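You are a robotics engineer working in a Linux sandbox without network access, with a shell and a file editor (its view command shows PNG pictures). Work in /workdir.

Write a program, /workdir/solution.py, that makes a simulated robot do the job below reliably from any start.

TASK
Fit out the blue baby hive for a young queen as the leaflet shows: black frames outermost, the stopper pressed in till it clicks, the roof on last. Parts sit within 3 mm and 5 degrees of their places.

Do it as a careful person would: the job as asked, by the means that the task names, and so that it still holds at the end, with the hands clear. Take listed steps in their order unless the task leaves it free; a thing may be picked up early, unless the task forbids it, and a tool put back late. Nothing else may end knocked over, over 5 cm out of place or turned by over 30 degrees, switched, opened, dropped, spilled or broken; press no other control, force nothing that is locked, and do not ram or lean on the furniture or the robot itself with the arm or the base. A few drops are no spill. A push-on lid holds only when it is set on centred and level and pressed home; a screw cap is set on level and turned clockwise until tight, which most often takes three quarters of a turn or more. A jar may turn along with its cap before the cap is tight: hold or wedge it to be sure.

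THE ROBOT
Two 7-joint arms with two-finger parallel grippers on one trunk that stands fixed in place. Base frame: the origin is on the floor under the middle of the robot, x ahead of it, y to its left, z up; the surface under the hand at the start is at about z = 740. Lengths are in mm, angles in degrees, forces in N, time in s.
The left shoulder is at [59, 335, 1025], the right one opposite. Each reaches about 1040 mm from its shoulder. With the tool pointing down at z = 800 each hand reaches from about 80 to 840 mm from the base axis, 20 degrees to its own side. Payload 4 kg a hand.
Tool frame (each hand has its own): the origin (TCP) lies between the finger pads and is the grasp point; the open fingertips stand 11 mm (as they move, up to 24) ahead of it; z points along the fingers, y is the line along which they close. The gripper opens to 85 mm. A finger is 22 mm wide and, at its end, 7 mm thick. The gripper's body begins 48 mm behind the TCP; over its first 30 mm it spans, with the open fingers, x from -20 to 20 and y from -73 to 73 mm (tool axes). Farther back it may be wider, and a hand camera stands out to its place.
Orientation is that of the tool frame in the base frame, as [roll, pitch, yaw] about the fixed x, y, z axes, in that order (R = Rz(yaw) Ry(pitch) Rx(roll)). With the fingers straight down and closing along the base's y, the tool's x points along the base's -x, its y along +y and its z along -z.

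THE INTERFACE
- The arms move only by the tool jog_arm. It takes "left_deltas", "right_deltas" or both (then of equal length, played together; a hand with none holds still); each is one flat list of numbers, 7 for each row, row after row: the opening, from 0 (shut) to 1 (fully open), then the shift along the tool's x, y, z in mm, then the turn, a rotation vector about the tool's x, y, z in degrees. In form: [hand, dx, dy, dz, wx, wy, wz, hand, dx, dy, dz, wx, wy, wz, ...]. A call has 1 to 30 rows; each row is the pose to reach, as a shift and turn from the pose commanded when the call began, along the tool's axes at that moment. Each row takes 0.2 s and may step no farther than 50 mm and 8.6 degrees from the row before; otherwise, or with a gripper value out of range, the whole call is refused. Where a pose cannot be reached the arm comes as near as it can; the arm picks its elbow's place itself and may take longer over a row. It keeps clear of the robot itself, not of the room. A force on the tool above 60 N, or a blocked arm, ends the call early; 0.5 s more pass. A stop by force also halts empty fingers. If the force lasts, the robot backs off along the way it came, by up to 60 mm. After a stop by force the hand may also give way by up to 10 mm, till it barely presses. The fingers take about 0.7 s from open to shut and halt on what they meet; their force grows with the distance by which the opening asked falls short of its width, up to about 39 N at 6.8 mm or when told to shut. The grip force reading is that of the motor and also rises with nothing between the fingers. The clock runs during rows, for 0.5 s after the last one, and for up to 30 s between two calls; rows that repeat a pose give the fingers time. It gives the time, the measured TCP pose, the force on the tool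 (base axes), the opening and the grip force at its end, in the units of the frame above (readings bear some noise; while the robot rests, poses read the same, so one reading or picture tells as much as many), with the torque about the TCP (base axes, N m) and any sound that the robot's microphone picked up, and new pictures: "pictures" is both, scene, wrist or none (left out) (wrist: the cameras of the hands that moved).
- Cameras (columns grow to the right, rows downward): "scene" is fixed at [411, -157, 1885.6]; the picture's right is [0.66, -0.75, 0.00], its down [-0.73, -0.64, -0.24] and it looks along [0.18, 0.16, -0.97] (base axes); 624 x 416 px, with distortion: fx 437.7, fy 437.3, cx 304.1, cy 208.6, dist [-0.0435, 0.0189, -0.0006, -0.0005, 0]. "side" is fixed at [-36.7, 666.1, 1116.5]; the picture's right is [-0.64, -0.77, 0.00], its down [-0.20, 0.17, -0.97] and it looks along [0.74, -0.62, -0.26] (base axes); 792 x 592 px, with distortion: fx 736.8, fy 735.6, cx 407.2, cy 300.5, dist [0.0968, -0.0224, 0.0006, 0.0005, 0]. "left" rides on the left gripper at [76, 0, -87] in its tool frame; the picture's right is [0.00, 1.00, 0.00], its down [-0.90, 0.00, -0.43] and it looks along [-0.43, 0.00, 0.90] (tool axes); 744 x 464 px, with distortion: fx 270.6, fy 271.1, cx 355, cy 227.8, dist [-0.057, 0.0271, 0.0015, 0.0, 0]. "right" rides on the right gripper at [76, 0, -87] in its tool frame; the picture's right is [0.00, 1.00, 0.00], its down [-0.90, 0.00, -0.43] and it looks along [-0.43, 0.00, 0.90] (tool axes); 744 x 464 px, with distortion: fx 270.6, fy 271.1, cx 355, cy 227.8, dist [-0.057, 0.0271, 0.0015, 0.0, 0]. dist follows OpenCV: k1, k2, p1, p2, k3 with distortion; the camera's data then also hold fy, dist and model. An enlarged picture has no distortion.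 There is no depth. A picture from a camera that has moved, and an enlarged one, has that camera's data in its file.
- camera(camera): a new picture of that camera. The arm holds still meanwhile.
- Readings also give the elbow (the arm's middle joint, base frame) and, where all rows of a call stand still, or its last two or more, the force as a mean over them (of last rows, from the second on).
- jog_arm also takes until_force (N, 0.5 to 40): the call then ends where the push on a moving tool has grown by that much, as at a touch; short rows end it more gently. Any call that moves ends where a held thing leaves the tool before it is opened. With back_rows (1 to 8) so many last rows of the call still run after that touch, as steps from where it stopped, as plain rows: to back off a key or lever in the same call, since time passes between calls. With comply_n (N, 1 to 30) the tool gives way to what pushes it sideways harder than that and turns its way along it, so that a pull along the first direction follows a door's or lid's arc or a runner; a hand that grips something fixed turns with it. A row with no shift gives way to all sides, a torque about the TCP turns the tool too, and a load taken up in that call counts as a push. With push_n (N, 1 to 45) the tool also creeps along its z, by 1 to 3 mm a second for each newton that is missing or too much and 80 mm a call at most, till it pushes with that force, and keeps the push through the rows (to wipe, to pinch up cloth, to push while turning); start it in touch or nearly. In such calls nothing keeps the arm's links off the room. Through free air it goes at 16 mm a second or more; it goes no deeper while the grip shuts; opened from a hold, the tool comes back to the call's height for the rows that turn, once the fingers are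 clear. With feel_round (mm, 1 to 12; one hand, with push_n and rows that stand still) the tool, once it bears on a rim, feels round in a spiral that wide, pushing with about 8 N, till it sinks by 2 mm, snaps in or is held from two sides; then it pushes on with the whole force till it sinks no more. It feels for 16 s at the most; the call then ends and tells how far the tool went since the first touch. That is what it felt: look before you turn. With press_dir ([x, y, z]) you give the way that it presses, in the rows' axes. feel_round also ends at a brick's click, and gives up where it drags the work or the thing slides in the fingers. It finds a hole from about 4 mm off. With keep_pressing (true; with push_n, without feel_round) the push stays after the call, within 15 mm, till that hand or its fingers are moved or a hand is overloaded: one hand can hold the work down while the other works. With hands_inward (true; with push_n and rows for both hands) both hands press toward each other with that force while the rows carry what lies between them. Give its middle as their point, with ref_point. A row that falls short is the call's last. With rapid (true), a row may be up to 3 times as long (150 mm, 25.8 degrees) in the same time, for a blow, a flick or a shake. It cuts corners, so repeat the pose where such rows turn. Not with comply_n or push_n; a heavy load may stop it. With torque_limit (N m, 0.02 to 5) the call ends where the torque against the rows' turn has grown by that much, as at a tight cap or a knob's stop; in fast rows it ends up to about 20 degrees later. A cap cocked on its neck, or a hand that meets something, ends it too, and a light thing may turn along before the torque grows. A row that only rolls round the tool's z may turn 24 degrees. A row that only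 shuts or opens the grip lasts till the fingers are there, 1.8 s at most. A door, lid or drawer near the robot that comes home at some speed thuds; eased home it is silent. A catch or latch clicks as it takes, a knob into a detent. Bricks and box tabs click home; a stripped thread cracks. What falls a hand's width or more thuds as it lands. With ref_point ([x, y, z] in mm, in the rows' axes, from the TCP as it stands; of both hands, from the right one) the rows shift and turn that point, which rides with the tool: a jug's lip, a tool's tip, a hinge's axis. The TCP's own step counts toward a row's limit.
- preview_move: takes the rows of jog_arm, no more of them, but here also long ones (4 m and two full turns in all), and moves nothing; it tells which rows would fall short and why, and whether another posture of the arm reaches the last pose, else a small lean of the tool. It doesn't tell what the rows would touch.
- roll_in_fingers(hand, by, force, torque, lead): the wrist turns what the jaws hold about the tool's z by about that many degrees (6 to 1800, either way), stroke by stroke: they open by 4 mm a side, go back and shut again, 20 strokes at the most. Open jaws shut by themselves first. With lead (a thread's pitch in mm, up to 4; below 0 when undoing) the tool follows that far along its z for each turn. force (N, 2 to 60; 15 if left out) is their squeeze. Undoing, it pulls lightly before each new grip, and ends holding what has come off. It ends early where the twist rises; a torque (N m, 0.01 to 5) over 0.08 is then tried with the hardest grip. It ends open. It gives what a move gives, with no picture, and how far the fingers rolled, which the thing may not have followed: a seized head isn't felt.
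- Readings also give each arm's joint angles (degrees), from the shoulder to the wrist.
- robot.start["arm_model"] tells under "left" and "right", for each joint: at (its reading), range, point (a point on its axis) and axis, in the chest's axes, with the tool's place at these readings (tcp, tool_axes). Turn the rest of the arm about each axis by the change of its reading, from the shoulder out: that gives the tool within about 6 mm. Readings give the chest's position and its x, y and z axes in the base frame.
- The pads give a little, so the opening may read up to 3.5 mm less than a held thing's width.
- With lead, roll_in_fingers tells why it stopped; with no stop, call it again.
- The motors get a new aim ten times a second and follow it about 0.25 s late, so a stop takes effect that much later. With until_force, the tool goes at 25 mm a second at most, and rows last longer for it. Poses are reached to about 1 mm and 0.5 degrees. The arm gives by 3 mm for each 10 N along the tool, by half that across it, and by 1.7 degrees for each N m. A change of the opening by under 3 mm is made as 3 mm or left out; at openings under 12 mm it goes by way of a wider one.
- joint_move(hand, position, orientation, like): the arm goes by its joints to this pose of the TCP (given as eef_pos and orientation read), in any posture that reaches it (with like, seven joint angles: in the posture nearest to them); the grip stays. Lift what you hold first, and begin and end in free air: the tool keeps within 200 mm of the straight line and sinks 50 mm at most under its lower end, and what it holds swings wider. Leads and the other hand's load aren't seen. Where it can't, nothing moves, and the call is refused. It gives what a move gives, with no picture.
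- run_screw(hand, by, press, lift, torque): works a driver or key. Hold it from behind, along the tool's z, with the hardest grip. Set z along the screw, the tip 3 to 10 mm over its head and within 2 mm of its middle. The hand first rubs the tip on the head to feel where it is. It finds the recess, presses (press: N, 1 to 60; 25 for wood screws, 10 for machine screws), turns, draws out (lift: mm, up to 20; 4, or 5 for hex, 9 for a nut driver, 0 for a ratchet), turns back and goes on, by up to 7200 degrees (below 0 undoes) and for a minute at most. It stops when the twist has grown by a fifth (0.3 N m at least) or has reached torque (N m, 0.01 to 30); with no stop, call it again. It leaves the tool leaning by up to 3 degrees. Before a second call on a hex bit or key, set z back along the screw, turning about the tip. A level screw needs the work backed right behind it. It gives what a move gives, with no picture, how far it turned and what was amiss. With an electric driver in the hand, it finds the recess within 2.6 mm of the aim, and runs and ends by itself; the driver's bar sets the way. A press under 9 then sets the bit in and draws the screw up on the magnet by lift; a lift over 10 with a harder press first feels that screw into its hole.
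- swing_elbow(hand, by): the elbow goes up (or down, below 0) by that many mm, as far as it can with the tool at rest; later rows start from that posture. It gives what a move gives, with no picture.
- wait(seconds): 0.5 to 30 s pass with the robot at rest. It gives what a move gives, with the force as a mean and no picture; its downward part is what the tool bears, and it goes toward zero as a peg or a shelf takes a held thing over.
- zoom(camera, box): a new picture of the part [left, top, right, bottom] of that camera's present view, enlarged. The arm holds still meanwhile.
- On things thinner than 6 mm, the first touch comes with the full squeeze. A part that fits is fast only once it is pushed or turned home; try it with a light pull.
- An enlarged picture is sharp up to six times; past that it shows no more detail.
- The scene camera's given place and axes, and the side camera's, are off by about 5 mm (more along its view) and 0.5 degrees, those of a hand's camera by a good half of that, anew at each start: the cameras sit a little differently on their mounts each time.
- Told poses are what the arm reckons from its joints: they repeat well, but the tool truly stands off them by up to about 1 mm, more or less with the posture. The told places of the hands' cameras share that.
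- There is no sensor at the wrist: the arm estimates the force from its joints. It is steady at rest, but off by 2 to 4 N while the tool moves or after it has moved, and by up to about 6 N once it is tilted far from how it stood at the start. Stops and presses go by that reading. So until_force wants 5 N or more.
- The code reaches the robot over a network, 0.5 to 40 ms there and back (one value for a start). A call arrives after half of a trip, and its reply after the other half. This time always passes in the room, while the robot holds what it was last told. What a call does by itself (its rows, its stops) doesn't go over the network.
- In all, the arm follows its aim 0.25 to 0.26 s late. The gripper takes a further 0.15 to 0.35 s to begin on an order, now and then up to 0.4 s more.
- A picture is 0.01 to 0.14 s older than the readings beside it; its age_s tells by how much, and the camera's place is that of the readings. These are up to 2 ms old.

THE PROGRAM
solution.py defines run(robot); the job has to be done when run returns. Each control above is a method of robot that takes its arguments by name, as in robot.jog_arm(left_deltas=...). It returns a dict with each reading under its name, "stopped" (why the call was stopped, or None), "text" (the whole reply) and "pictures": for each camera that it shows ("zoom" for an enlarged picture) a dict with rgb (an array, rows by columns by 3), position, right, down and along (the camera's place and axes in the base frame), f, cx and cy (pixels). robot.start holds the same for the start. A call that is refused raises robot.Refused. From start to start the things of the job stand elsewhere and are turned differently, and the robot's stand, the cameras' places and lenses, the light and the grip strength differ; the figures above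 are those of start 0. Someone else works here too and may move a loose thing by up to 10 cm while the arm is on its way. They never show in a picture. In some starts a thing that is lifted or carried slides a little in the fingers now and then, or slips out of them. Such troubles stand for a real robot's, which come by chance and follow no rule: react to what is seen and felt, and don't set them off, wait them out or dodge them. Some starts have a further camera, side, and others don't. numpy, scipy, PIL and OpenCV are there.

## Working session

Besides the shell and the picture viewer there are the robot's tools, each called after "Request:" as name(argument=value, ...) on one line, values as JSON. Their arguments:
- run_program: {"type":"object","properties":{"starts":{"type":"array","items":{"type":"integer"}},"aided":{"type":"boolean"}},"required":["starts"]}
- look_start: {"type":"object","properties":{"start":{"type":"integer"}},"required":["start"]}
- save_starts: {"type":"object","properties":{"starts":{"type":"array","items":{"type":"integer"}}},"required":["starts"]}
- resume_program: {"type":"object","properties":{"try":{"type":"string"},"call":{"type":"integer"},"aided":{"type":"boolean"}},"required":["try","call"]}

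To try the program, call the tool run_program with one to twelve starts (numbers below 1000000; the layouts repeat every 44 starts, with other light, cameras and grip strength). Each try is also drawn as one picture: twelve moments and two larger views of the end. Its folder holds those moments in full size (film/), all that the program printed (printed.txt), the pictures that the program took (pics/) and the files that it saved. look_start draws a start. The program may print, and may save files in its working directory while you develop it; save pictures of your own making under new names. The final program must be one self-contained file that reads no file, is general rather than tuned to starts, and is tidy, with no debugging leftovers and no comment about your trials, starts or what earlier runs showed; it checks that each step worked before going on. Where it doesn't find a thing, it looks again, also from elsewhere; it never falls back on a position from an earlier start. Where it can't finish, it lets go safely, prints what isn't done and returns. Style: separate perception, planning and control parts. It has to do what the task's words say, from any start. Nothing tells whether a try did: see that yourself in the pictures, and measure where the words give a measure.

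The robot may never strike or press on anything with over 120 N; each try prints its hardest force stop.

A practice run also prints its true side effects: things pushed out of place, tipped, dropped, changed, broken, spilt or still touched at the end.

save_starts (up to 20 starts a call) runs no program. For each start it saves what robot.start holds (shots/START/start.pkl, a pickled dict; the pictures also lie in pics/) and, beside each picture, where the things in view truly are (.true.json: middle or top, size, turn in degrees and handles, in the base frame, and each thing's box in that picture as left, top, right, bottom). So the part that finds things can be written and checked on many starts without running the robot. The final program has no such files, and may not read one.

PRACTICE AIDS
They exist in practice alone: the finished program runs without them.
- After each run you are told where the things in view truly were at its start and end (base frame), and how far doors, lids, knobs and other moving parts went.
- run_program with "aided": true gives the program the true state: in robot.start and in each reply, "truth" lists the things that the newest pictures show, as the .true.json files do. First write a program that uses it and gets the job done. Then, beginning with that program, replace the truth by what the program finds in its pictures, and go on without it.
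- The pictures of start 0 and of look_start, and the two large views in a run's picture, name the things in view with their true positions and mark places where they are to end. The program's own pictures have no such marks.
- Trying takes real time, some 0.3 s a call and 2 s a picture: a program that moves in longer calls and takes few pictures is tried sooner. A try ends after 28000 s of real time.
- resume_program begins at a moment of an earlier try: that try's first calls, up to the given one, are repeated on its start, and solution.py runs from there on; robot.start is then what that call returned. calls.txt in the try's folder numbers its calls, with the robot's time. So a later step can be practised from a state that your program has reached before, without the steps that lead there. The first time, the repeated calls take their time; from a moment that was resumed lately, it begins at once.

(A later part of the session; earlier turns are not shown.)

```bash
cd /workdir; cat src/h_pick.py src/i_control.py
```

```text
@dataclass(eq=False)
class Pick:
    """How an arm takes up a part that is turned by a twin.

    The hand comes down to the entry and leaves by the exit; both are shifts from the grip.
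    """
    chain: Chain
    twin: np.ndarray
    grip: Grip
    entry: np.ndarray = None
    exit: np.ndarray = None


def least_room(things, tools, obstacles):
    """The least clearance of things that ride with a tool along straight legs."""
    room = 25.0
    for start, end in zip(tools, tools[1:]):
        length = np.linalg.norm(end[:3, 3] - start[:3, 3])
        for share in np.linspace(0, 1, int(length / 10) + 2)[1:] if length > 1 else []:
            moved = shift(*(start[:3, 3] + share * (end - start)[:3, 3] - tools[0][:3, 3]))
            room = min(room, *(clearance(thing.at(moved @ thing.pose), obstacles) for thing in things))
            if room < -4:
                return room
    return room


def hands_fit(held, grip, room=4.0):
    """Whether one hand can come for a grip, and the other then draw back from the held one."""
    giver, taker = (gripper_at(each.tool, each.approach_opening) for each in (held, grip))
    return held.tool[:3, 2] @ grip.tool[:3, 2] < 0.82 - room / 20 and all(
        clearance(one.at(one.pose @ shift(z=-back)), [other]) > room
        for back in (0, 12, 30) for one, other in ((giver, taker), (taker, giver)))


def meeting_pose(left_tool, right_tool, middle, height):
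    """A part's pose before the chest at which both hands reach their tools in it with ease."""
    wanted = [(0.6, -0.7, -0.35), (0.6, 0.7, -0.35), UP]
    given = [left_tool[:3, 2], right_tool[:3, 2], left_tool[:3, 0]]
    rotation = Rotation.align_vectors(wanted, given, weights=(1, 1, 0.02))[0].as_matrix()
    return pose(rotation, (600, 0, height) - rotation @ middle)


class Fetching:
    """Plans how a step's part gets into a hand that can set it in its place.

    The hands pass the part between them if it does not lie so that one of them can take
    it by one of the step's own grips. The first chain is that of the usual hand.
    """

    def __init__(self, step, chains):
        self.step, self.part, self.chains = step, step.part, chains
        self.soft = step.grips[0].soft
        self.failed = []

    def other(self, chain):
        return self.chains[chain is self.chains[0]]

    def placing_cost(self, chain, grip):
        """How hard it is for an arm to set the part in its place by one of the step's grips."""
        tools = [self.step.target(offset) @ grip.tool for offset in (self.step.gates[0], (0, 0, 0))]
        excess = strain(chain, tools)
        usual = chain is self.chains[0]
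        return grip.cost + excess + 12 * (not usual) if excess < (40 if usual else 12) else np.inf

    def free(self, grip):
        """Whether the open hand can come straight along its fingers for a grip."""
        hand = gripper_at(grip.tool, grip.approach_opening)
        return all(clearance(hand.at(grip.tool @ shift(z=-back)), [self.part.at(np.eye(4))]) > 0.8
                   for back in (0, 15, 35))

    def last_pass(self, taker, held):
        """The best twin and grip of the step's own by which an arm can take the part over."""
        options = sorted(product(self.part.twins(), self.step.grips),
                         key=lambda option: self.placing_cost(taker, option[1]))
        return next((Pick(taker, twin, grip) for twin, grip in options
                     if self.placing_cost(taker, grip) < np.inf and hands_fit(held, grip.twinned(twin))), None)

    def next_pass(self, giver, held):
        """How the other arm takes the part over: for good, or to pass it back. None if it can't."""
        taker = self.other(giver)
        last = self.last_pass(taker, held)
        if last or min(self.placing_cost(giver, grip) for grip in self.step.grips) == np.inf:
            return last
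        options = sorted(any_grips(self.part.shape, self.soft),
                         key=lambda grip: grip.cost + 12 * held.tool[:3, 2] @ grip.tool[:3, 2])
        return next((Pick(taker, np.eye(4), grip) for grip in options[:400]
                     if hands_fit(held, grip) and self.free(grip) and self.last_pass(giver, grip)), None)

    def _options(self, own):
        """Picks by the step's own grips or by any others, each with the least that it costs."""
        part, step = self.part, self.step
        twins = part.twins() if own or part.symmetry < 90 else [np.eye(4)]
        grips = step.grips if own else any_grips(part.shape, self.soft)
        for twin, grip in product(twins, grips):
            tool = part.pose @ twin @ grip.tool
            lean = 180 - lean_of(tool)
            if lean > STEEPEST_LEAN:
                continue
            again = sum(np.less(gap(tool, earlier), (12, 25)).all() for earlier in self.failed)
            for chain in self.chains:
                if not SHORTEST_STRETCH - 30 < chain.stretch(tool) < FULL_STRETCH + 3:
                    continue
                cost = strain(chain, [tool]) + 15 * again + max(0.0, lean - 50) / 2
                if own:
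                    cost += self.placing_cost(chain, grip) + gap(part.pose @ twin, step.target())[1] / 30
                else:
                    cost += 40 + grip.cost + lean / 10 + 3 * (tool[0, 0] < 0) + 3 * (chain is self.chains[0])
                yield cost, Pick(chain, twin, grip)

    def _route(self, pick, obstacles, height):
        """Sets a pick's entry and exit; returns what its lack of room costs."""
        grip, part = pick.grip, self.part.at(self.part.pose @ pick.twin)
        tool = part.pose @ grip.tool
        wide, shut = gripper_at(tool, grip.approach_opening), gripper_at(tool, grip.width)
        floor = np.clip(lowest(part), TABLE_Z, TABLE_Z + BOARD_THICKNESS)
        room = min(lowest(shut) - floor + 0.5, lowest(wide) - floor + 0.5, clearance(wide, obstacles))
        if room < 0.3 or clearance(shut, obstacles) < 0.3:
            return np.inf

        def way(things, blockers, shifts, least):
            for aside in shifts:
                moved = [thing.at(shift(*aside) @ thing.pose) for thing in things]
                corner = shift(*aside) @ tool
                legs = [tool, corner, raised(pick.chain, corner, moved, height)]
                if pick.chain.stretch(corner) < FULL_STRETCH + 3 and all(
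                        least_room([thing], legs, blockers) > bound for thing, bound in zip(things, least)):
                    return shift(*aside)
            return None

        backwards = [-back * tool[:3, 2] for back in (0, 30, 80)]
        pick.entry = way([wide], obstacles + [part], backwards, [min(room, 1.0) - 0.3])
        if pick.entry is None:
            return np.inf
        sideways = [apply(turn("z", angle), (length, 0, 6)) for length in (15, 45) for angle in range(0, 360, 45)]
        scrape = min(clearance(part, obstacles), 0.0) - 1.5
        pick.exit = way([part, shut], obstacles, backwards + sideways, [scrape, 0.0])
        cost = 6 * max(0.0, 3.0 - room)
        if pick.exit is None:
            pick.exit, cost = pick.entry, cost + 25
        return cost

    def pick(self, obstacles, height):
        """The best way to take up the part among obstacles that end below a height, or None."""
        best, least = None, np.inf
        for own in (True, False):
            for cost, pick in sorted(self._options(own), key=lambda option: option[0]) if own or least > 45 else []:
                if cost >= least - 2:
                    break
                cost += self._route(pick, obstacles, height)
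                if cost < least and not own:
                    held = pick.grip.twinned(pick.twin)
                    if not self.last_pass(self.other(pick.chain), held):
                        cost += 15 if cost + 15 < least and self.next_pass(pick.chain, held) else np.inf
                if cost < least:
                    best, least = pick, cost
        return best


# ======================================================================
# Control
# ======================================================================

LIKED_POSTURE = (-45.0, 40.0, -70.0, 110.0, 85.0, 45.0, -75.0)
MOST_ROWS = 30
SIGHT_TILT = 15.0
LIGHT_GRIP = 1.5


class Trouble(Exception):
    """Something keeps a step from being finished."""


class Slipped(Trouble):
    """A part has left the fingers."""


class HiveMoved(Trouble):
    """The hive is not where it was."""


def eased_path(start, end, step):
    """Poses from start to end, slow at both ends, no more than a step (mm) apart."""
    distance, angle = gap(start, end)
    count = int(np.ceil(1.6 * max(distance / step, angle / min(8.0, step / 4), 0.5)))
    twist = to_twist(inv(start) @ end)
    shares = (1 - np.cos(np.pi * np.arange(1, count + 1) / count)) / 2
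    return [start @ from_twist(share * twist) for share in shares] + [end]


class Arm:
    """One arm with its gripper and its camera."""

    def __init__(self, robot, readings, hand, skyline):
        self.robot, self.readings, self.hand, self.skyline = robot, readings, hand, skyline
        self.side = 1 if hand == "left" else -1
        chest = pose(nearest_rotation(np.transpose(readings["chest axes"])),
                     readings["chest position"])
        self.chain = Chain(readings["arm_model"][hand], chest)
        self.lens = readings["pictures"][hand]
        self.camera = inv(self.pose) @ camera_pose(self.lens)
        self.mount, self.bias = np.eye(4), np.eye(4)
        self.home = shift(520, 340 * self.side, 1040) @ tool_turn(0, 40)
        self.aim = self.pose
        self.opening = FULL_OPENING
        self.load, self.hold, self.grip = None, None, None
        self.heard = ""
        self.partner = None

    def read(self, name):
        return self.readings[f"{self.hand}_{name}"]

    @property
    def pose(self):
        rotation = Rotation.from_euler("xyz", self.read("orientation"), degrees=True)
        return pose(rotation.as_matrix(), self.read("eef_pos"))

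    @property
    def width(self):
        return self.read("gripper_width")

    def gripper(self):
        return gripper_at(self.pose, self.width)

    def grip_force(self):
        """The grip force; a light one as the mean of several readings."""
        forces = [self.read("gripper_force")]
        while len(forces) < 3 and np.mean(forces) < 2 * LIGHT_GRIP:
            self.readings.update(self.robot.wait(seconds=0.5))
            forces.append(self.read("gripper_force"))
        return np.mean(forces)

    def spans(self, width):
        """Whether the jaws stand as they would on something that wide."""
        return max(0.3, width - 4.5) < self.width < width + 2

    def tool_for(self, target):
        """The pose of the tool that brings the load to a target."""
        return target @ inv(self.hold)

    def _note(self, reply):
        self.readings.update(reply)
        self.heard = str(reply.get("heard") or "")
        if self.load is None:
            return
        self.load.pose = self.pose @ self.hold
        pressing = self.read("gripper_force") > 0.6 or self.grip_force() > 0.4
        if not (pressing and self.spans(self.grip.width)):
            part, self.load, self.aim = self.load, None, self.pose
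            raise Slipped(f"the {part.name} slipped out of the fingers")

    def _play(self, path, **options):
        """Plays poses as rows; tells whether all of them ran."""
        for first in range(0, len(path), MOST_ROWS):
            poses, back = path[first:first + MOST_ROWS], inv(self.aim)
            rows = [float(value) for target in poses
                    for value in (self.opening / FULL_OPENING, *to_twist(back @ target))]
            reply = self.robot.jog_arm(**{f"{self.hand}_deltas": rows}, **options)
            self.aim = poses[-1]
            self._note(reply)
            if reply["stopped"]:
                self.aim = self.pose
                return False
        return True

    def move(self, *targets, step=45.0, touch=None):
        """Goes straight to each target, or to a touch of that many newtons; tells if it arrived."""
        path = []
        for target in targets:
            path += eased_path(path[-1] if path else self.aim, target, step)
        ran = self._play(path, **({"until_force": touch} if touch else {}))
        distance, angle = gap(self.pose, targets[-1])
        return ran and distance < 3 and angle < 2

    def press_down(self, force):
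        """Presses straight down on what the tool touches; tells whether something clicked."""
        way = self.aim[:3, :3].T @ -UP
        self._play([self.aim] * 10, push_n=force, press_dir=way.tolist())
        self.aim = self.pose
        return "snap" in self.heard or "click" in self.heard

    def set_opening(self, opening):
        if opening != self.opening:
            self.opening = opening
            self._play([self.aim] * 3)

    def take(self, part, pick):
        """Shuts the fingers on a part and keeps track of it; tells whether they caught it."""
        grip = pick.grip
        for opening in grip.closings:
            self.set_opening(opening)
            if self.spans(grip.width) and self.grip_force() > LIGHT_GRIP:
                part.pose = part.pose @ pick.twin
                self.load, self.grip = part, grip
                self.hold = grip.centred(inv(self.pose) @ part.pose)
                return True
            self.set_opening(grip.release_opening)
        return False

    def let_go(self, opening):
        self.load = None
        self.set_opening(opening)

    def raised(self, tool, spare=0.0):
        """The pose over this one at which gripper and load pass over everything."""
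        carried = [gripper_at(tool, self.width)]
        if self.load:
            carried.append(self.load.at(tool @ self.hold))
        return raised(self.chain, tool, carried, self.skyline() + spare)

    def rise(self):
        """Goes gently up and out of everything."""
        self.move(self.raised(shift(z=40) @ self.aim), step=12)

    def swing(self, target):
        """Goes through free air into a posture with room to work; straight if the joints can't."""
        angles = Rotation.from_matrix(target[:3, :3]).as_euler("xyz", degrees=True)
        for posture in (self.chain.solve(target, LIKED_POSTURE), np.array(self.read("joint angles"))):
            try:
                reply = self.robot.joint_move(hand=self.hand, position=target[:3, 3].tolist(),
                                              orientation=angles.tolist(), like=posture.tolist())
            except self.robot.Refused:
                continue
            self._note(reply)
            self.aim = target if gap(self.pose, target)[0] < 2 else self.pose
            return
        self.move(target)

    def cramped(self):
        angles, (low, high) = np.array(self.read("joint angles")), self.chain.limits.T
        return np.delete(np.minimum(angles - low, high - angles), 3).min() < 12

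    def travel(self, target):
        """Goes up, across and down to a target; tells if it arrived."""
        step = 30.0 if self.load else 45.0
        start, over = self.raised(self.aim), self.raised(target)
        if gap(start, over)[1] < 75:
            if self.move(start, over, step=step) and not self.cramped():
                return self.move(target, step=step)
            self.aim = self.pose
        spare = 60 + (self.load.shape.radius if self.load else 0)
        self.move(self.raised(self.aim, spare), step=step)
        self.swing(self.raised(target, spare))
        return self.move(target, step=step)

    def viewpoint(self, target, distance, heading, elevation):
        """The tool's pose for a look at a point, past the fingers and within easy reach.

        The camera looks along the heading, about so many degrees off the vertical.
        """
        def looking(angle):
            tool = tool_turn(heading, angle + SIGHT_TILT)
            ray = apply(tool_turn(heading, angle), UP)
            return shift(*(target - distance * ray - apply(tool, self.camera[:3, 3]))) @ tool

        tools = [looking(elevation + change) for change in sorted(range(-30, 41, 5), key=abs)]
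        return self.raised(min(tools, key=lambda tool: strain(self.chain, [tool], spare=25)))

    def bearing(self, point):
        """The heading from the shoulder to a point."""
        x, y, _ = point - self.chain.shoulder
        return np.degrees(np.arctan2(y, x))

    def _frame(self, points):
        """The box in the camera's picture that holds the points."""
        size = np.array(self.lens["rgb"].shape[1::-1])
        if points is None:
            return [0, 0, *size.tolist()]
        local = apply(inv(self.pose @ self.camera), points)
        flat = local[:, :2] / np.maximum(local[:, 2:], 10.0)
        spread = np.minimum((flat ** 2).sum(1, keepdims=True), 3.0)
        first, second = self.lens["dist"][:2] if "dist" in self.lens else (0.0, 0.0)
        pixels = flat * (1 + first * spread + second * spread ** 2) * self.lens["f"]
        pixels = np.clip(pixels + (self.lens["cx"], self.lens["cy"]), 0, size)
        low, high = pixels.min(0), pixels.max(0)
        half = size / 2 * np.clip(((high - low + 24) / size).max(), 0.2, 1.0)
        middle = np.clip((low + high) / 2, half, size - half)
        return np.rint(np.r_[middle - half, middle + half]).astype(int).tolist()

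    def look(self, points=None):
        """A view that is enlarged to the points; without points, all that the camera shows."""
        reply = self.robot.zoom(camera=self.hand, box=self._frame(points))
        return View(reply["pictures"]["zoom"], self.mount, [self.gripper(), self.partner.gripper()])
```

```bash
cd /workdir; cat src/j_job.py
```

```text
# ======================================================================
# The job
# ======================================================================

TOUCH = 6.0
ATTEMPTS = 5
TOLERANCE = (3.0, 5.0)
DITHER = ((0, 0), (0, 0), (0, -0.7), (0, 0.7), (0.7, 0), (-0.7, 0), (0.8, 0.8), (-0.8, -0.8))
PRESSES = (20, 30, 40, 45)
SEARCH_PLACES = ((0, 0, 0), (0, 0, 35), (0, 130, 0), (0, -130, 0), (110, 0, 0), (-110, 0, 0))


def around(point, reach):
    return (point[0] - reach, point[0] + reach), (point[1] - reach, point[1] + reach)


def cube(middle, half):
    return middle + np.array(list(product(both(half), repeat=3)))


class Job:
    def __init__(self, robot):
        readings = dict(robot.start)
        self.robot = robot
        self.left, self.right = (Arm(robot, readings, hand, self.skyline) for hand in ("left", "right"))
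        self.left.partner, self.right.partner = self.right, self.left
        self.worker = self.left
        self.scene = Scene()
        self.steps = leaflet(self.scene)
        self.done = []
        self.hive_origin = None
        self.taken_from = None

    def skyline(self):
        return self.scene.skyline([self.left.load, self.right.load])

    def usual_arm(self, part):
        return self.right if part in self.scene.top_parts else self.left

    def open_steps(self):
        return [step for step in self.steps if step not in self.done]

    # ---------------------------------------------------------------- finding things

    def park(self, arm):
        if gap(arm.aim, arm.home)[0] > 5:
            arm.travel(arm.home)

    def overview(self, arm, spot, turned_by=0.0):
        """Two views of the table round a spot, from places side by side."""
        spot = np.r_[spot[:2], TABLE_Z + 40]
        middle = arm.viewpoint(spot, 350, arm.bearing(spot) / 2 + turned_by, 10)
        corners = spot + np.array(list(product(both(170), both(200), (-40, 60))))
        views = []
        for aside in both(70 * arm.side):
            arm.travel(middle @ shift(y=aside))
            views.append(arm.look(corners))
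        return views

    def views_round(self, arm, spot, half):
        """Views of a cube round a spot from the left, from above, from the right and from the front."""
        views = []
        for turned_by, elevation in ((-55, 35), (0, 0), (55, 35), (0, 40)):
            distance = (self.skyline() + 130 - spot[2]) / np.cos(np.radians(elevation))
            arm.travel(arm.viewpoint(spot, max(distance, 200), arm.bearing(spot) + turned_by, elevation))
            views.append(arm.look(cube(spot, half)))
        return views

    def find(self, arm, things, spot, spread=STANDING, places=SEARCH_PLACES):
        """Searches for upright things round a spot, then from elsewhere; returns those not found."""
        missing = list(things)
        for x, y, turned_by in places:
            if missing:
                middle = np.add(spot[:2], (x, y))
                views = self.overview(arm, middle, arm.side * turned_by)
                missing = [thing for thing in missing
                           if not self.scene.search(views, thing, around(middle, 220), spread)]
        return missing

    def find_hive(self, arm, spot, spread=STANDING):
        if self.find(arm, [self.scene.hive], spot, spread):
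            raise Trouble("the hive was not found")

    def locate(self, part):
        """Finds a lost part however it lies: round where it was last seen, then farther off."""
        scene = self.scene
        for x, y, _ in SEARCH_PLACES if scene.palettes[part.shape] else ():
            spot = np.r_[scene.last_seen[part][:2] + (x, y), TABLE_Z + 50]
            arm = self.usual_arm(part)
            arm = arm.partner if (spot[1] - scene.hive.middle()[1]) * arm.side < -90 else arm
            self.park(arm.partner)
            arm.set_opening(FULL_OPENING)
            views = self.views_round(arm, spot, 150)
            for base in (scene.hive, scene.board):
                if base.pose is not None:
                    scene.track(views, base, NUDGED, SHOVED)
            likely = scene.hunt(views, part, spot - (200, 200, 50), spot + (200, 200, 150))
            if not likely or likely[0][1].edges < 0.3:
                continue
            middle, half = likely[0][0].middle(), part.shape.radius
            views = self.views_round(arm, middle, half)
            likely = scene.hunt(views, part, middle - half, middle + half,
                                [trial.pose for trial, _ in likely[:3]])
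            if likely and likely[0][1].confirms:
                part.pose = likely[0][0].pose
                return
        raise Trouble(f"the {part.name} was not found")

    def calibrate(self, arm):
        """Finds how the hand's camera sits on its mount, from several views of the hive."""
        hive = self.scene.hive
        for _ in range(ATTEMPTS):
            sightings = []
            for heading, elevation, distance in ((-55, 40, 300), (-20, 12, 230), (15, 45, 280), (-10, 25, 340)):
                arm.travel(arm.viewpoint(hive.points((0, 0, 90)), distance, arm.side * heading, elevation))
                view = arm.look(hive.box(8))
                if not self.scene.confirm([view], hive, ROUGHLY):
                    self.find_hive(arm, hive.middle(), ROUGHLY)
                    break
                sightings.append((view.told, inv(view.pose) @ hive.pose))
            else:
                arm.mount = mount_error(sightings, hive)
                return
        raise Trouble("the hive could not be measured")

    def take_stock(self, arm, spot, places=SEARCH_PLACES):
        """Finds all the parts that this hand has yet to fit."""
        scene = self.scene
        loose = [step.part for step in self.open_steps() if self.usual_arm(step.part) is arm]
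        parts = [part for part in scene.inner_parts + scene.top_parts if part in loose]
        things = [scene.board] * (arm is self.left) + parts
        for thing in things:
            scene.lose(thing)
        for thing in self.find(arm, things, spot, places=places):
            if thing in parts:
                self.locate(thing)
        for part in parts:
            if part.symmetry < 360:
                part.face(yaw_of(scene.hive.pose))
        fondants = [fondant for fondant in scene.fondants if fondant in parts]
        nearest_first = sorted((fondant.pose for fondant in fondants), key=lambda found: found[0, 3])
        for fondant, found in zip(fondants, nearest_first):
            fondant.pose = found

    def survey(self):
        hive = self.scene.hive
        for arm in (self.left, self.right):
            arm.set_opening(FULL_OPENING)
            arm.swing(arm.home)
        self.find_hive(self.right, (700, 0), ROUGHLY)
        self.calibrate(self.right)
        self.take_stock(self.right, (680, hive.middle()[1] - 350))
        self.park(self.right)
        self.calibrate(self.left)
        self.take_stock(self.left, (670, hive.middle()[1] + 320))
        self.hive_origin = hive.pose

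    def sight(self, arm, thing, tool):
        """Measures a thing from round a grasp; tells whether it is still there."""
        arm.set_opening(FULL_OPENING)
        if lean_of(thing.pose) > 8 or (thing.pose @ tool)[2, 0] < 0:
            return self.scene.track(self.views_round(arm, thing.middle(), thing.shape.radius), thing, FALLEN)
        views = []
        for aside in (80.0 * arm.side, 0.0):
            arm.travel(arm.raised(shift(z=40) @ thing.pose @ tool) @ shift(y=aside))
            views.append(arm.look(thing.box(20)))
            if not self.scene.confirm(views, thing):
                return False
        return True

    # ---------------------------------------------------------------- keeping the hive within reach

    def find_hive_again(self, arm):
        hive = self.scene.hive
        self.park(arm.partner)
        self.find_hive(arm, hive.middle())
        self.hive_origin = hive.pose

    def draw_hive_near(self):
        """Slides the open hive a little by an end wall, if that brings places within easier reach."""
        scene, hive, steps = self.scene, self.scene.hive, self.open_steps()
        chains = [self.usual_arm(step.part).chain for step in steps]
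        ends = {arm: (-121.0 * arm.side, 0, 98) for arm in (self.left, self.right) if not arm.load}
        for _ in range(0 if scene.cover in scene.seats else ATTEMPTS):
            goal = plan_hive_pose(scene, steps, chains, self.hive_origin)
            travels = {arm: np.linalg.norm(apply(goal, end) - hive.points(end)) for arm, end in ends.items()}
            arm = max(travels, key=travels.get)
            if travels[arm] < 12:
                return
            self.park(arm.partner)
            grip = easiest_grip(arm.chain, top_grips(ends[arm], 10), [hive.pose, goal], scene.others(hive))
            tool = grip.tool
            if not self.sight(arm, hive, tool):
                self.find_hive_again(arm)
                continue
            arm.set_opening(grip.approach_opening)
            if arm.move(hive.pose @ tool, touch=TOUCH):
                arm.set_opening(0)
                if arm.spans(grip.width):
                    arm.move(goal @ tool, step=8)
                    hive.pose = arm.pose @ inv(tool)
                arm.set_opening(grip.approach_opening)
            arm.rise()
            arm.set_opening(FULL_OPENING)
            if not scene.confirm([arm.look()], hive, SHOVED):
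                self.find_hive_again(arm)

    def look_together(self, arm, own, points):
        """Adds the idle hand's view to a hand's own views and measures the hive in them."""
        watcher = arm.partner
        watching = watcher.look(points)
        watching.pose = watcher.bias @ watching.pose
        change = self.scene.register(own, watching)
        if change is None:
            raise HiveMoved("the hive is not where it was")
        watcher.bias, watching.pose = change @ watcher.bias, change @ watching.pose
        return own + [watching]

    def post(self, arm):
        """Brings the idle hand to where it sees the hive from the side."""
        hive, watcher = self.scene.hive, arm.partner
        heading = yaw_of(hive.pose) + 90 - watcher.side * 63
        target = watcher.viewpoint(hive.points((-20 * watcher.side, 0, 120)), 360, heading, 58)
        distance, angle = gap(watcher.aim, target)
        if distance > 25 or angle > 8:
            watcher.set_opening(FULL_OPENING)
            watcher.travel(target)
            arm.travel(arm.viewpoint(hive.points((0, 0, RIM_Z)), 220, yaw_of(hive.pose) + 90, 15))
            self.look_together(arm, [arm.look(hive.box(10))], hive.box(25))

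    def at_hive(self, step, action=None):
        """Posts the idle hand and does an action at the hive; starts anew if the hive has been moved."""
        arm = self.worker
        for _ in range(ATTEMPTS):
            try:
                self.post(arm)
                return action and action(step)
            except HiveMoved:
                arm.rise()
                self.find_hive_again(arm.partner)
                self.draw_hive_near()
        raise Trouble("the hive could not be kept in sight")

    # ---------------------------------------------------------------- picking up

    def pick(self, fetching):
        """Takes up a part with the hand and by the grip that suit the way it lies."""
        part, scene = fetching.part, self.scene
        for _ in range(ATTEMPTS + 2):
            pick = fetching.pick(scene.others(part), self.skyline())
            if pick is None:
                break
            arm = self.left if pick.chain is self.left.chain else self.right
            if arm is not self.worker:
                self.park(self.worker)
            self.worker = arm
            if not self.sight(arm, part, pick.twin @ pick.grip.tool):
                self.look_again(part)
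                continue
            tool = part.pose @ pick.twin @ pick.grip.tool
            fetching.failed.append(tool)
            arm.set_opening(pick.grip.approach_opening)
            over = arm.raised(pick.entry @ tool)
            if gap(arm.aim, over)[1] > 1 or gap(arm.aim, over)[0] > 45:
                arm.travel(over)
            way_in = [tool] if np.allclose(pick.entry, np.eye(4)) else [pick.entry @ tool, tool]
            if arm.move(*way_in, touch=TOUCH):
                if arm.take(part, pick):
                    scene.seats.pop(part, None)
                    self.taken_from = part.pose
                    arm.move(pick.exit @ tool, shift(z=25) @ pick.exit @ tool, step=10)
                    return
                arm.set_opening(pick.grip.approach_opening)
            arm.move(pick.entry @ arm.aim, step=10)
            arm.rise()
        raise Trouble(f"the {part.name} could not be picked up")

    def look_again(self, part):
        """Searches for a part that is not where it was, and for those that stood with it."""
        arm, scene = self.usual_arm(part), self.scene
        loose = [step.part.middle() for step in self.open_steps() if self.usual_arm(step.part) is arm]
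        if part in scene.last_seen and np.linalg.norm(part.middle() - np.median(loose, axis=0)) > 160 \
                or lean_of(part.pose) > 8 or part in scene.seats:
            scene.lose(part)
            self.locate(part)
        else:
            self.take_stock(arm, np.mean(loose, axis=0), SEARCH_PLACES[:2])

    def measure_load(self, arm, views):
        """Fits the part that an arm holds; tells whether the views show it in the fingers."""
        part, grip = arm.load, arm.grip
        part.pose = arm.pose @ grip.centred(arm.hold)
        if not self.scene.track(views, part, grip.play(2, 2), grip.play(6, 8), grip.play(10, 16)):
            return False
        if part.symmetry < 1:
            part.face(yaw_of(arm.pose @ arm.hold))
        arm.hold = inv(arm.pose) @ part.pose
        return True

    def meet(self, pick):
        """Holds the part out to the idle hand, which measures it from two places before its grip."""
        giver, taker, part = self.worker, self.worker.partner, self.worker.load
        tools = {giver: inv(giver.hold), taker: pick.twin @ pick.grip.tool}
        meeting = meeting_pose(tools[self.left], tools[self.right], part.shape.centre,
                               self.skyline() + max(part.shape.radius, 60) + 90)
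        self.park(taker)
        taker.set_opening(FULL_OPENING)
        giver.travel(shift(y=150 * giver.side) @ meeting @ tools[giver])
        taker.travel(shift(y=120 * taker.side, z=50) @ meeting @ tools[taker] @ shift(z=-130))
        giver.move(meeting @ tools[giver], step=30)
        views = [taker.look(part.box(25))]
        taker.move(meeting @ tools[taker] @ shift(z=-90), touch=TOUCH)
        views.append(taker.look(part.box(25)))
        if self.measure_load(giver, views):
            return True
        middle, half = giver.pose[:3, 3], 2 * part.shape.radius
        for trial, proof in self.scene.hunt(views, part, middle - half, middle + half)[:1]:
            if proof.confirms:
                giver.hold = inv(giver.pose) @ trial.pose
        return False

    def hand_over(self, fetching):
        """Passes the part to the other hand, which takes it by a better grip."""
        giver, taker, part = self.worker, self.worker.partner, fetching.part
        giver.move(giver.raised(giver.aim), step=15)
        self.measure_load(giver, [giver.look(part.box(25))])
        for _ in range(ATTEMPTS):
            pick = fetching.next_pass(giver.chain, replace(giver.grip, tool=inv(giver.hold)))
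            if pick is None:
                break
            grip = pick.grip.twinned(pick.twin)
            if self.meet(pick) and hands_fit(replace(giver.grip, tool=inv(giver.hold)), grip, 2):
                taker.set_opening(grip.approach_opening)
                tool = part.pose @ grip.tool
                if taker.move(tool @ shift(z=-40), tool, touch=TOUCH) and taker.take(part, pick):
                    giver.let_go(giver.grip.approach_opening)
                    self.worker = taker
            for arm in (giver, taker) if self.worker is taker else (taker, giver):
                if not arm.load:
                    arm.move(arm.aim @ shift(z=-90), step=15)
                arm.move(shift(y=150 * arm.side) @ arm.aim, step=30)
            if self.worker is taker:
                return self.park(giver)
        raise Trouble(f"the {part.name} could not be passed to the other hand")

    def fetch(self, step):
        """Gets the step's part into a hand, held by one of the grips that can set it in place."""
        arm = self.usual_arm(step.part)
        fetching = Fetching(step, (arm.chain, arm.partner.chain))
        self.pick(fetching)
        for _ in range(ATTEMPTS):
            if self.worker.grip in step.grips:
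                return
            self.hand_over(fetching)
        raise Trouble(f"the {step.part.name} could not be turned upright")

    # ---------------------------------------------------------------- putting in place

    def sense(self, step):
        """Measures the held part and what takes it, with the cameras of both hands."""
        arm, part, scene = self.worker, step.part, self.scene
        points = np.r_[part.box(10), scene.hive.box()]
        views = self.look_together(arm, [arm.look(points)], points)
        if step.base is not scene.hive:
            scene.track(views, step.base, NUDGED, least=0.7)
        if not self.measure_load(arm, views):
            raise Trouble(f"the {part.name} is not where it was in the fingers")

    def align(self, step, gate):
        arm = self.worker
        for _ in range(4):
            self.sense(step)
            distance, angle = gap(step.part.pose, step.target(gate))
            arm.move(arm.tool_for(step.target(gate)), step=10, touch=TOUCH)
            if distance < (5 if gate == step.gates[0] else 2) and angle < 2:
                return

    def lower(self, step, drop):
        """Lowers the part to a height over its place, trying again wherever it catches."""
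        arm, last_gate = self.worker, step.gates[-1]
        for x, y in DITHER:
            arm.move(arm.tool_for(step.target((x, y, drop or -1.0))), step=10, touch=TOUCH)
            if arm.grip.soft:
                self.sense(step)
            height = (inv(step.target()) @ step.part.pose)[2, 3]
            if height < drop + 2.5:
                return
            back = (*last_gate[:2], min(height + 6, last_gate[2]))
            arm.move(shift(z=4) @ arm.aim, step=10)
            arm.move(arm.tool_for(step.target(back)), step=10, touch=TOUCH)
            self.align(step, back)
        raise Trouble(f"the {step.part.name} does not go into its place")

    def place(self, step):
        """Sets the held part in its place and lets it go as low as the fingers can reach."""
        arm, part, grip, scene = self.worker, step.part, self.worker.grip, self.scene
        arm.travel(arm.tool_for(step.target(step.gates[0])))
        self.align(step, step.gates[0])
        for gate in step.gates[1:]:
            arm.move(arm.tool_for(step.target(gate)), step=10, touch=TOUCH)
            self.align(step, gate)
        drop = release_height(arm.tool_for(step.target()), (grip.width, grip.release_opening),
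                              scene.others(part))
        self.lower(step, drop)
        arm.let_go(grip.release_opening)
        arm.rise()

    def press_home(self, step):
        """Presses on the stopper with the shut fingers, ever harder, till it clicks."""
        arm, part = self.worker, step.part
        pushes = top_grips((0, 0, part.shape.high[2]), 0, (20, 10, 30, 40))
        tool = part.pose @ easiest_grip(arm.chain, pushes, [shift(z=8) @ part.pose], []).tool
        arm.set_opening(0)
        arm.travel(shift(z=8) @ tool)
        arm.move(shift(z=-3) @ tool, step=5, touch=TOUCH)
        clicked = any(arm.press_down(force) for force in PRESSES)
        arm.rise()
        return clicked

    def inspect(self, step):
        """Looks for a part in or just over its place; tells whether it is there."""
        arm, part, scene = self.worker, step.part, self.scene
        placed = part.at(step.target())
        top = placed.points(part.shape.centre * (1, 1, 0) + part.shape.high * UP)
        middle = arm.viewpoint(top, 200, yaw_of(placed.pose @ step.grips[0].tool), 15)
        arm.set_opening(FULL_OPENING)
        views = []
        for aside in both(40 * arm.side):
            arm.travel(middle @ shift(y=aside))
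            views.append(arm.look(np.r_[placed.box(20), scene.hive.box()]))
        part.pose = placed.pose
        views = self.look_together(arm, views, scene.hive.box(25))
        if step.base is not scene.hive:
            scene.track(views, step.base, NUDGED, least=0.6)
        if not scene.settle(views, part, step.target(), np.arange(0, step.gates[-1][2], 6)):
            scene.lose(part)
            return False
        if part.symmetry < 360:
            part.face(yaw_of(step.target()))
        scene.seat(part, step.base)
        return True

    def sits(self, step):
        """Checks that a part is in its place; presses the stopper till it clicks."""
        if not (self.at_hive(step, self.inspect) and step.within(np.add(TOLERANCE, 1))):
            return False
        if step.part is self.scene.stopper:
            if not (self.press_home(step) and self.at_hive(step, self.inspect)):
                return False
        return step.grips[0].soft or step.within(TOLERANCE)

    def fit_part(self, step):
        part = step.part
        self.worker = self.usual_arm(part)
        self.at_hive(step)
        for _ in range(ATTEMPTS):
            try:
                if part.pose is None:
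                    self.locate(part)
                if not step.within(TOLERANCE):
                    self.fetch(step)
                    self.at_hive(step, self.place)
                if self.sits(step):
                    self.done.append(step)
                    return
            except Slipped as slip:
                print(slip)
                self.scene.lose(part)
                self.worker.rise()
            except Trouble as trouble:
                if not self.worker.load:
                    raise
                print(trouble)
                self.put_down(self.worker)
                self.scene.lose(part)
        raise Trouble(f"the {part.name} does not sit in its place")

    def put_down(self, arm):
        """Sets what a hand holds down where it was taken from."""
        arm.rise()
        spot = self.taken_from
        if gap(arm.load.pose, spot)[1] > 60:
            spot = pose(arm.load.pose[:3, :3], spot[:3, 3])
        arm.travel(arm.raised(arm.tool_for(spot)))
        arm.move(arm.tool_for(spot), touch=TOUCH)
        arm.let_go(arm.width + 8)
        arm.rise()

    def withdraw(self):
        """Puts down whatever a hand still holds and takes both hands away."""
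        for arm in (self.left, self.right):
            try:
                if arm.load:
                    self.put_down(arm)
                self.park(arm)
            except (Trouble, self.robot.Refused) as trouble:
                print(f"The {arm.hand} hand could not be put away: {trouble}")

    def run(self):
        try:
            self.survey()
            self.draw_hive_near()
            for step in self.open_steps():
                self.fit_part(step)
            print("Done: the hive is fitted out.")
        except (Trouble, self.robot.Refused) as trouble:
            names = ", ".join(step.part.name for step in self.open_steps())
            print(f"Not done: {names}. Stopped because {trouble}.")
        self.withdraw()


def run(robot):
    Job(robot).run()
```

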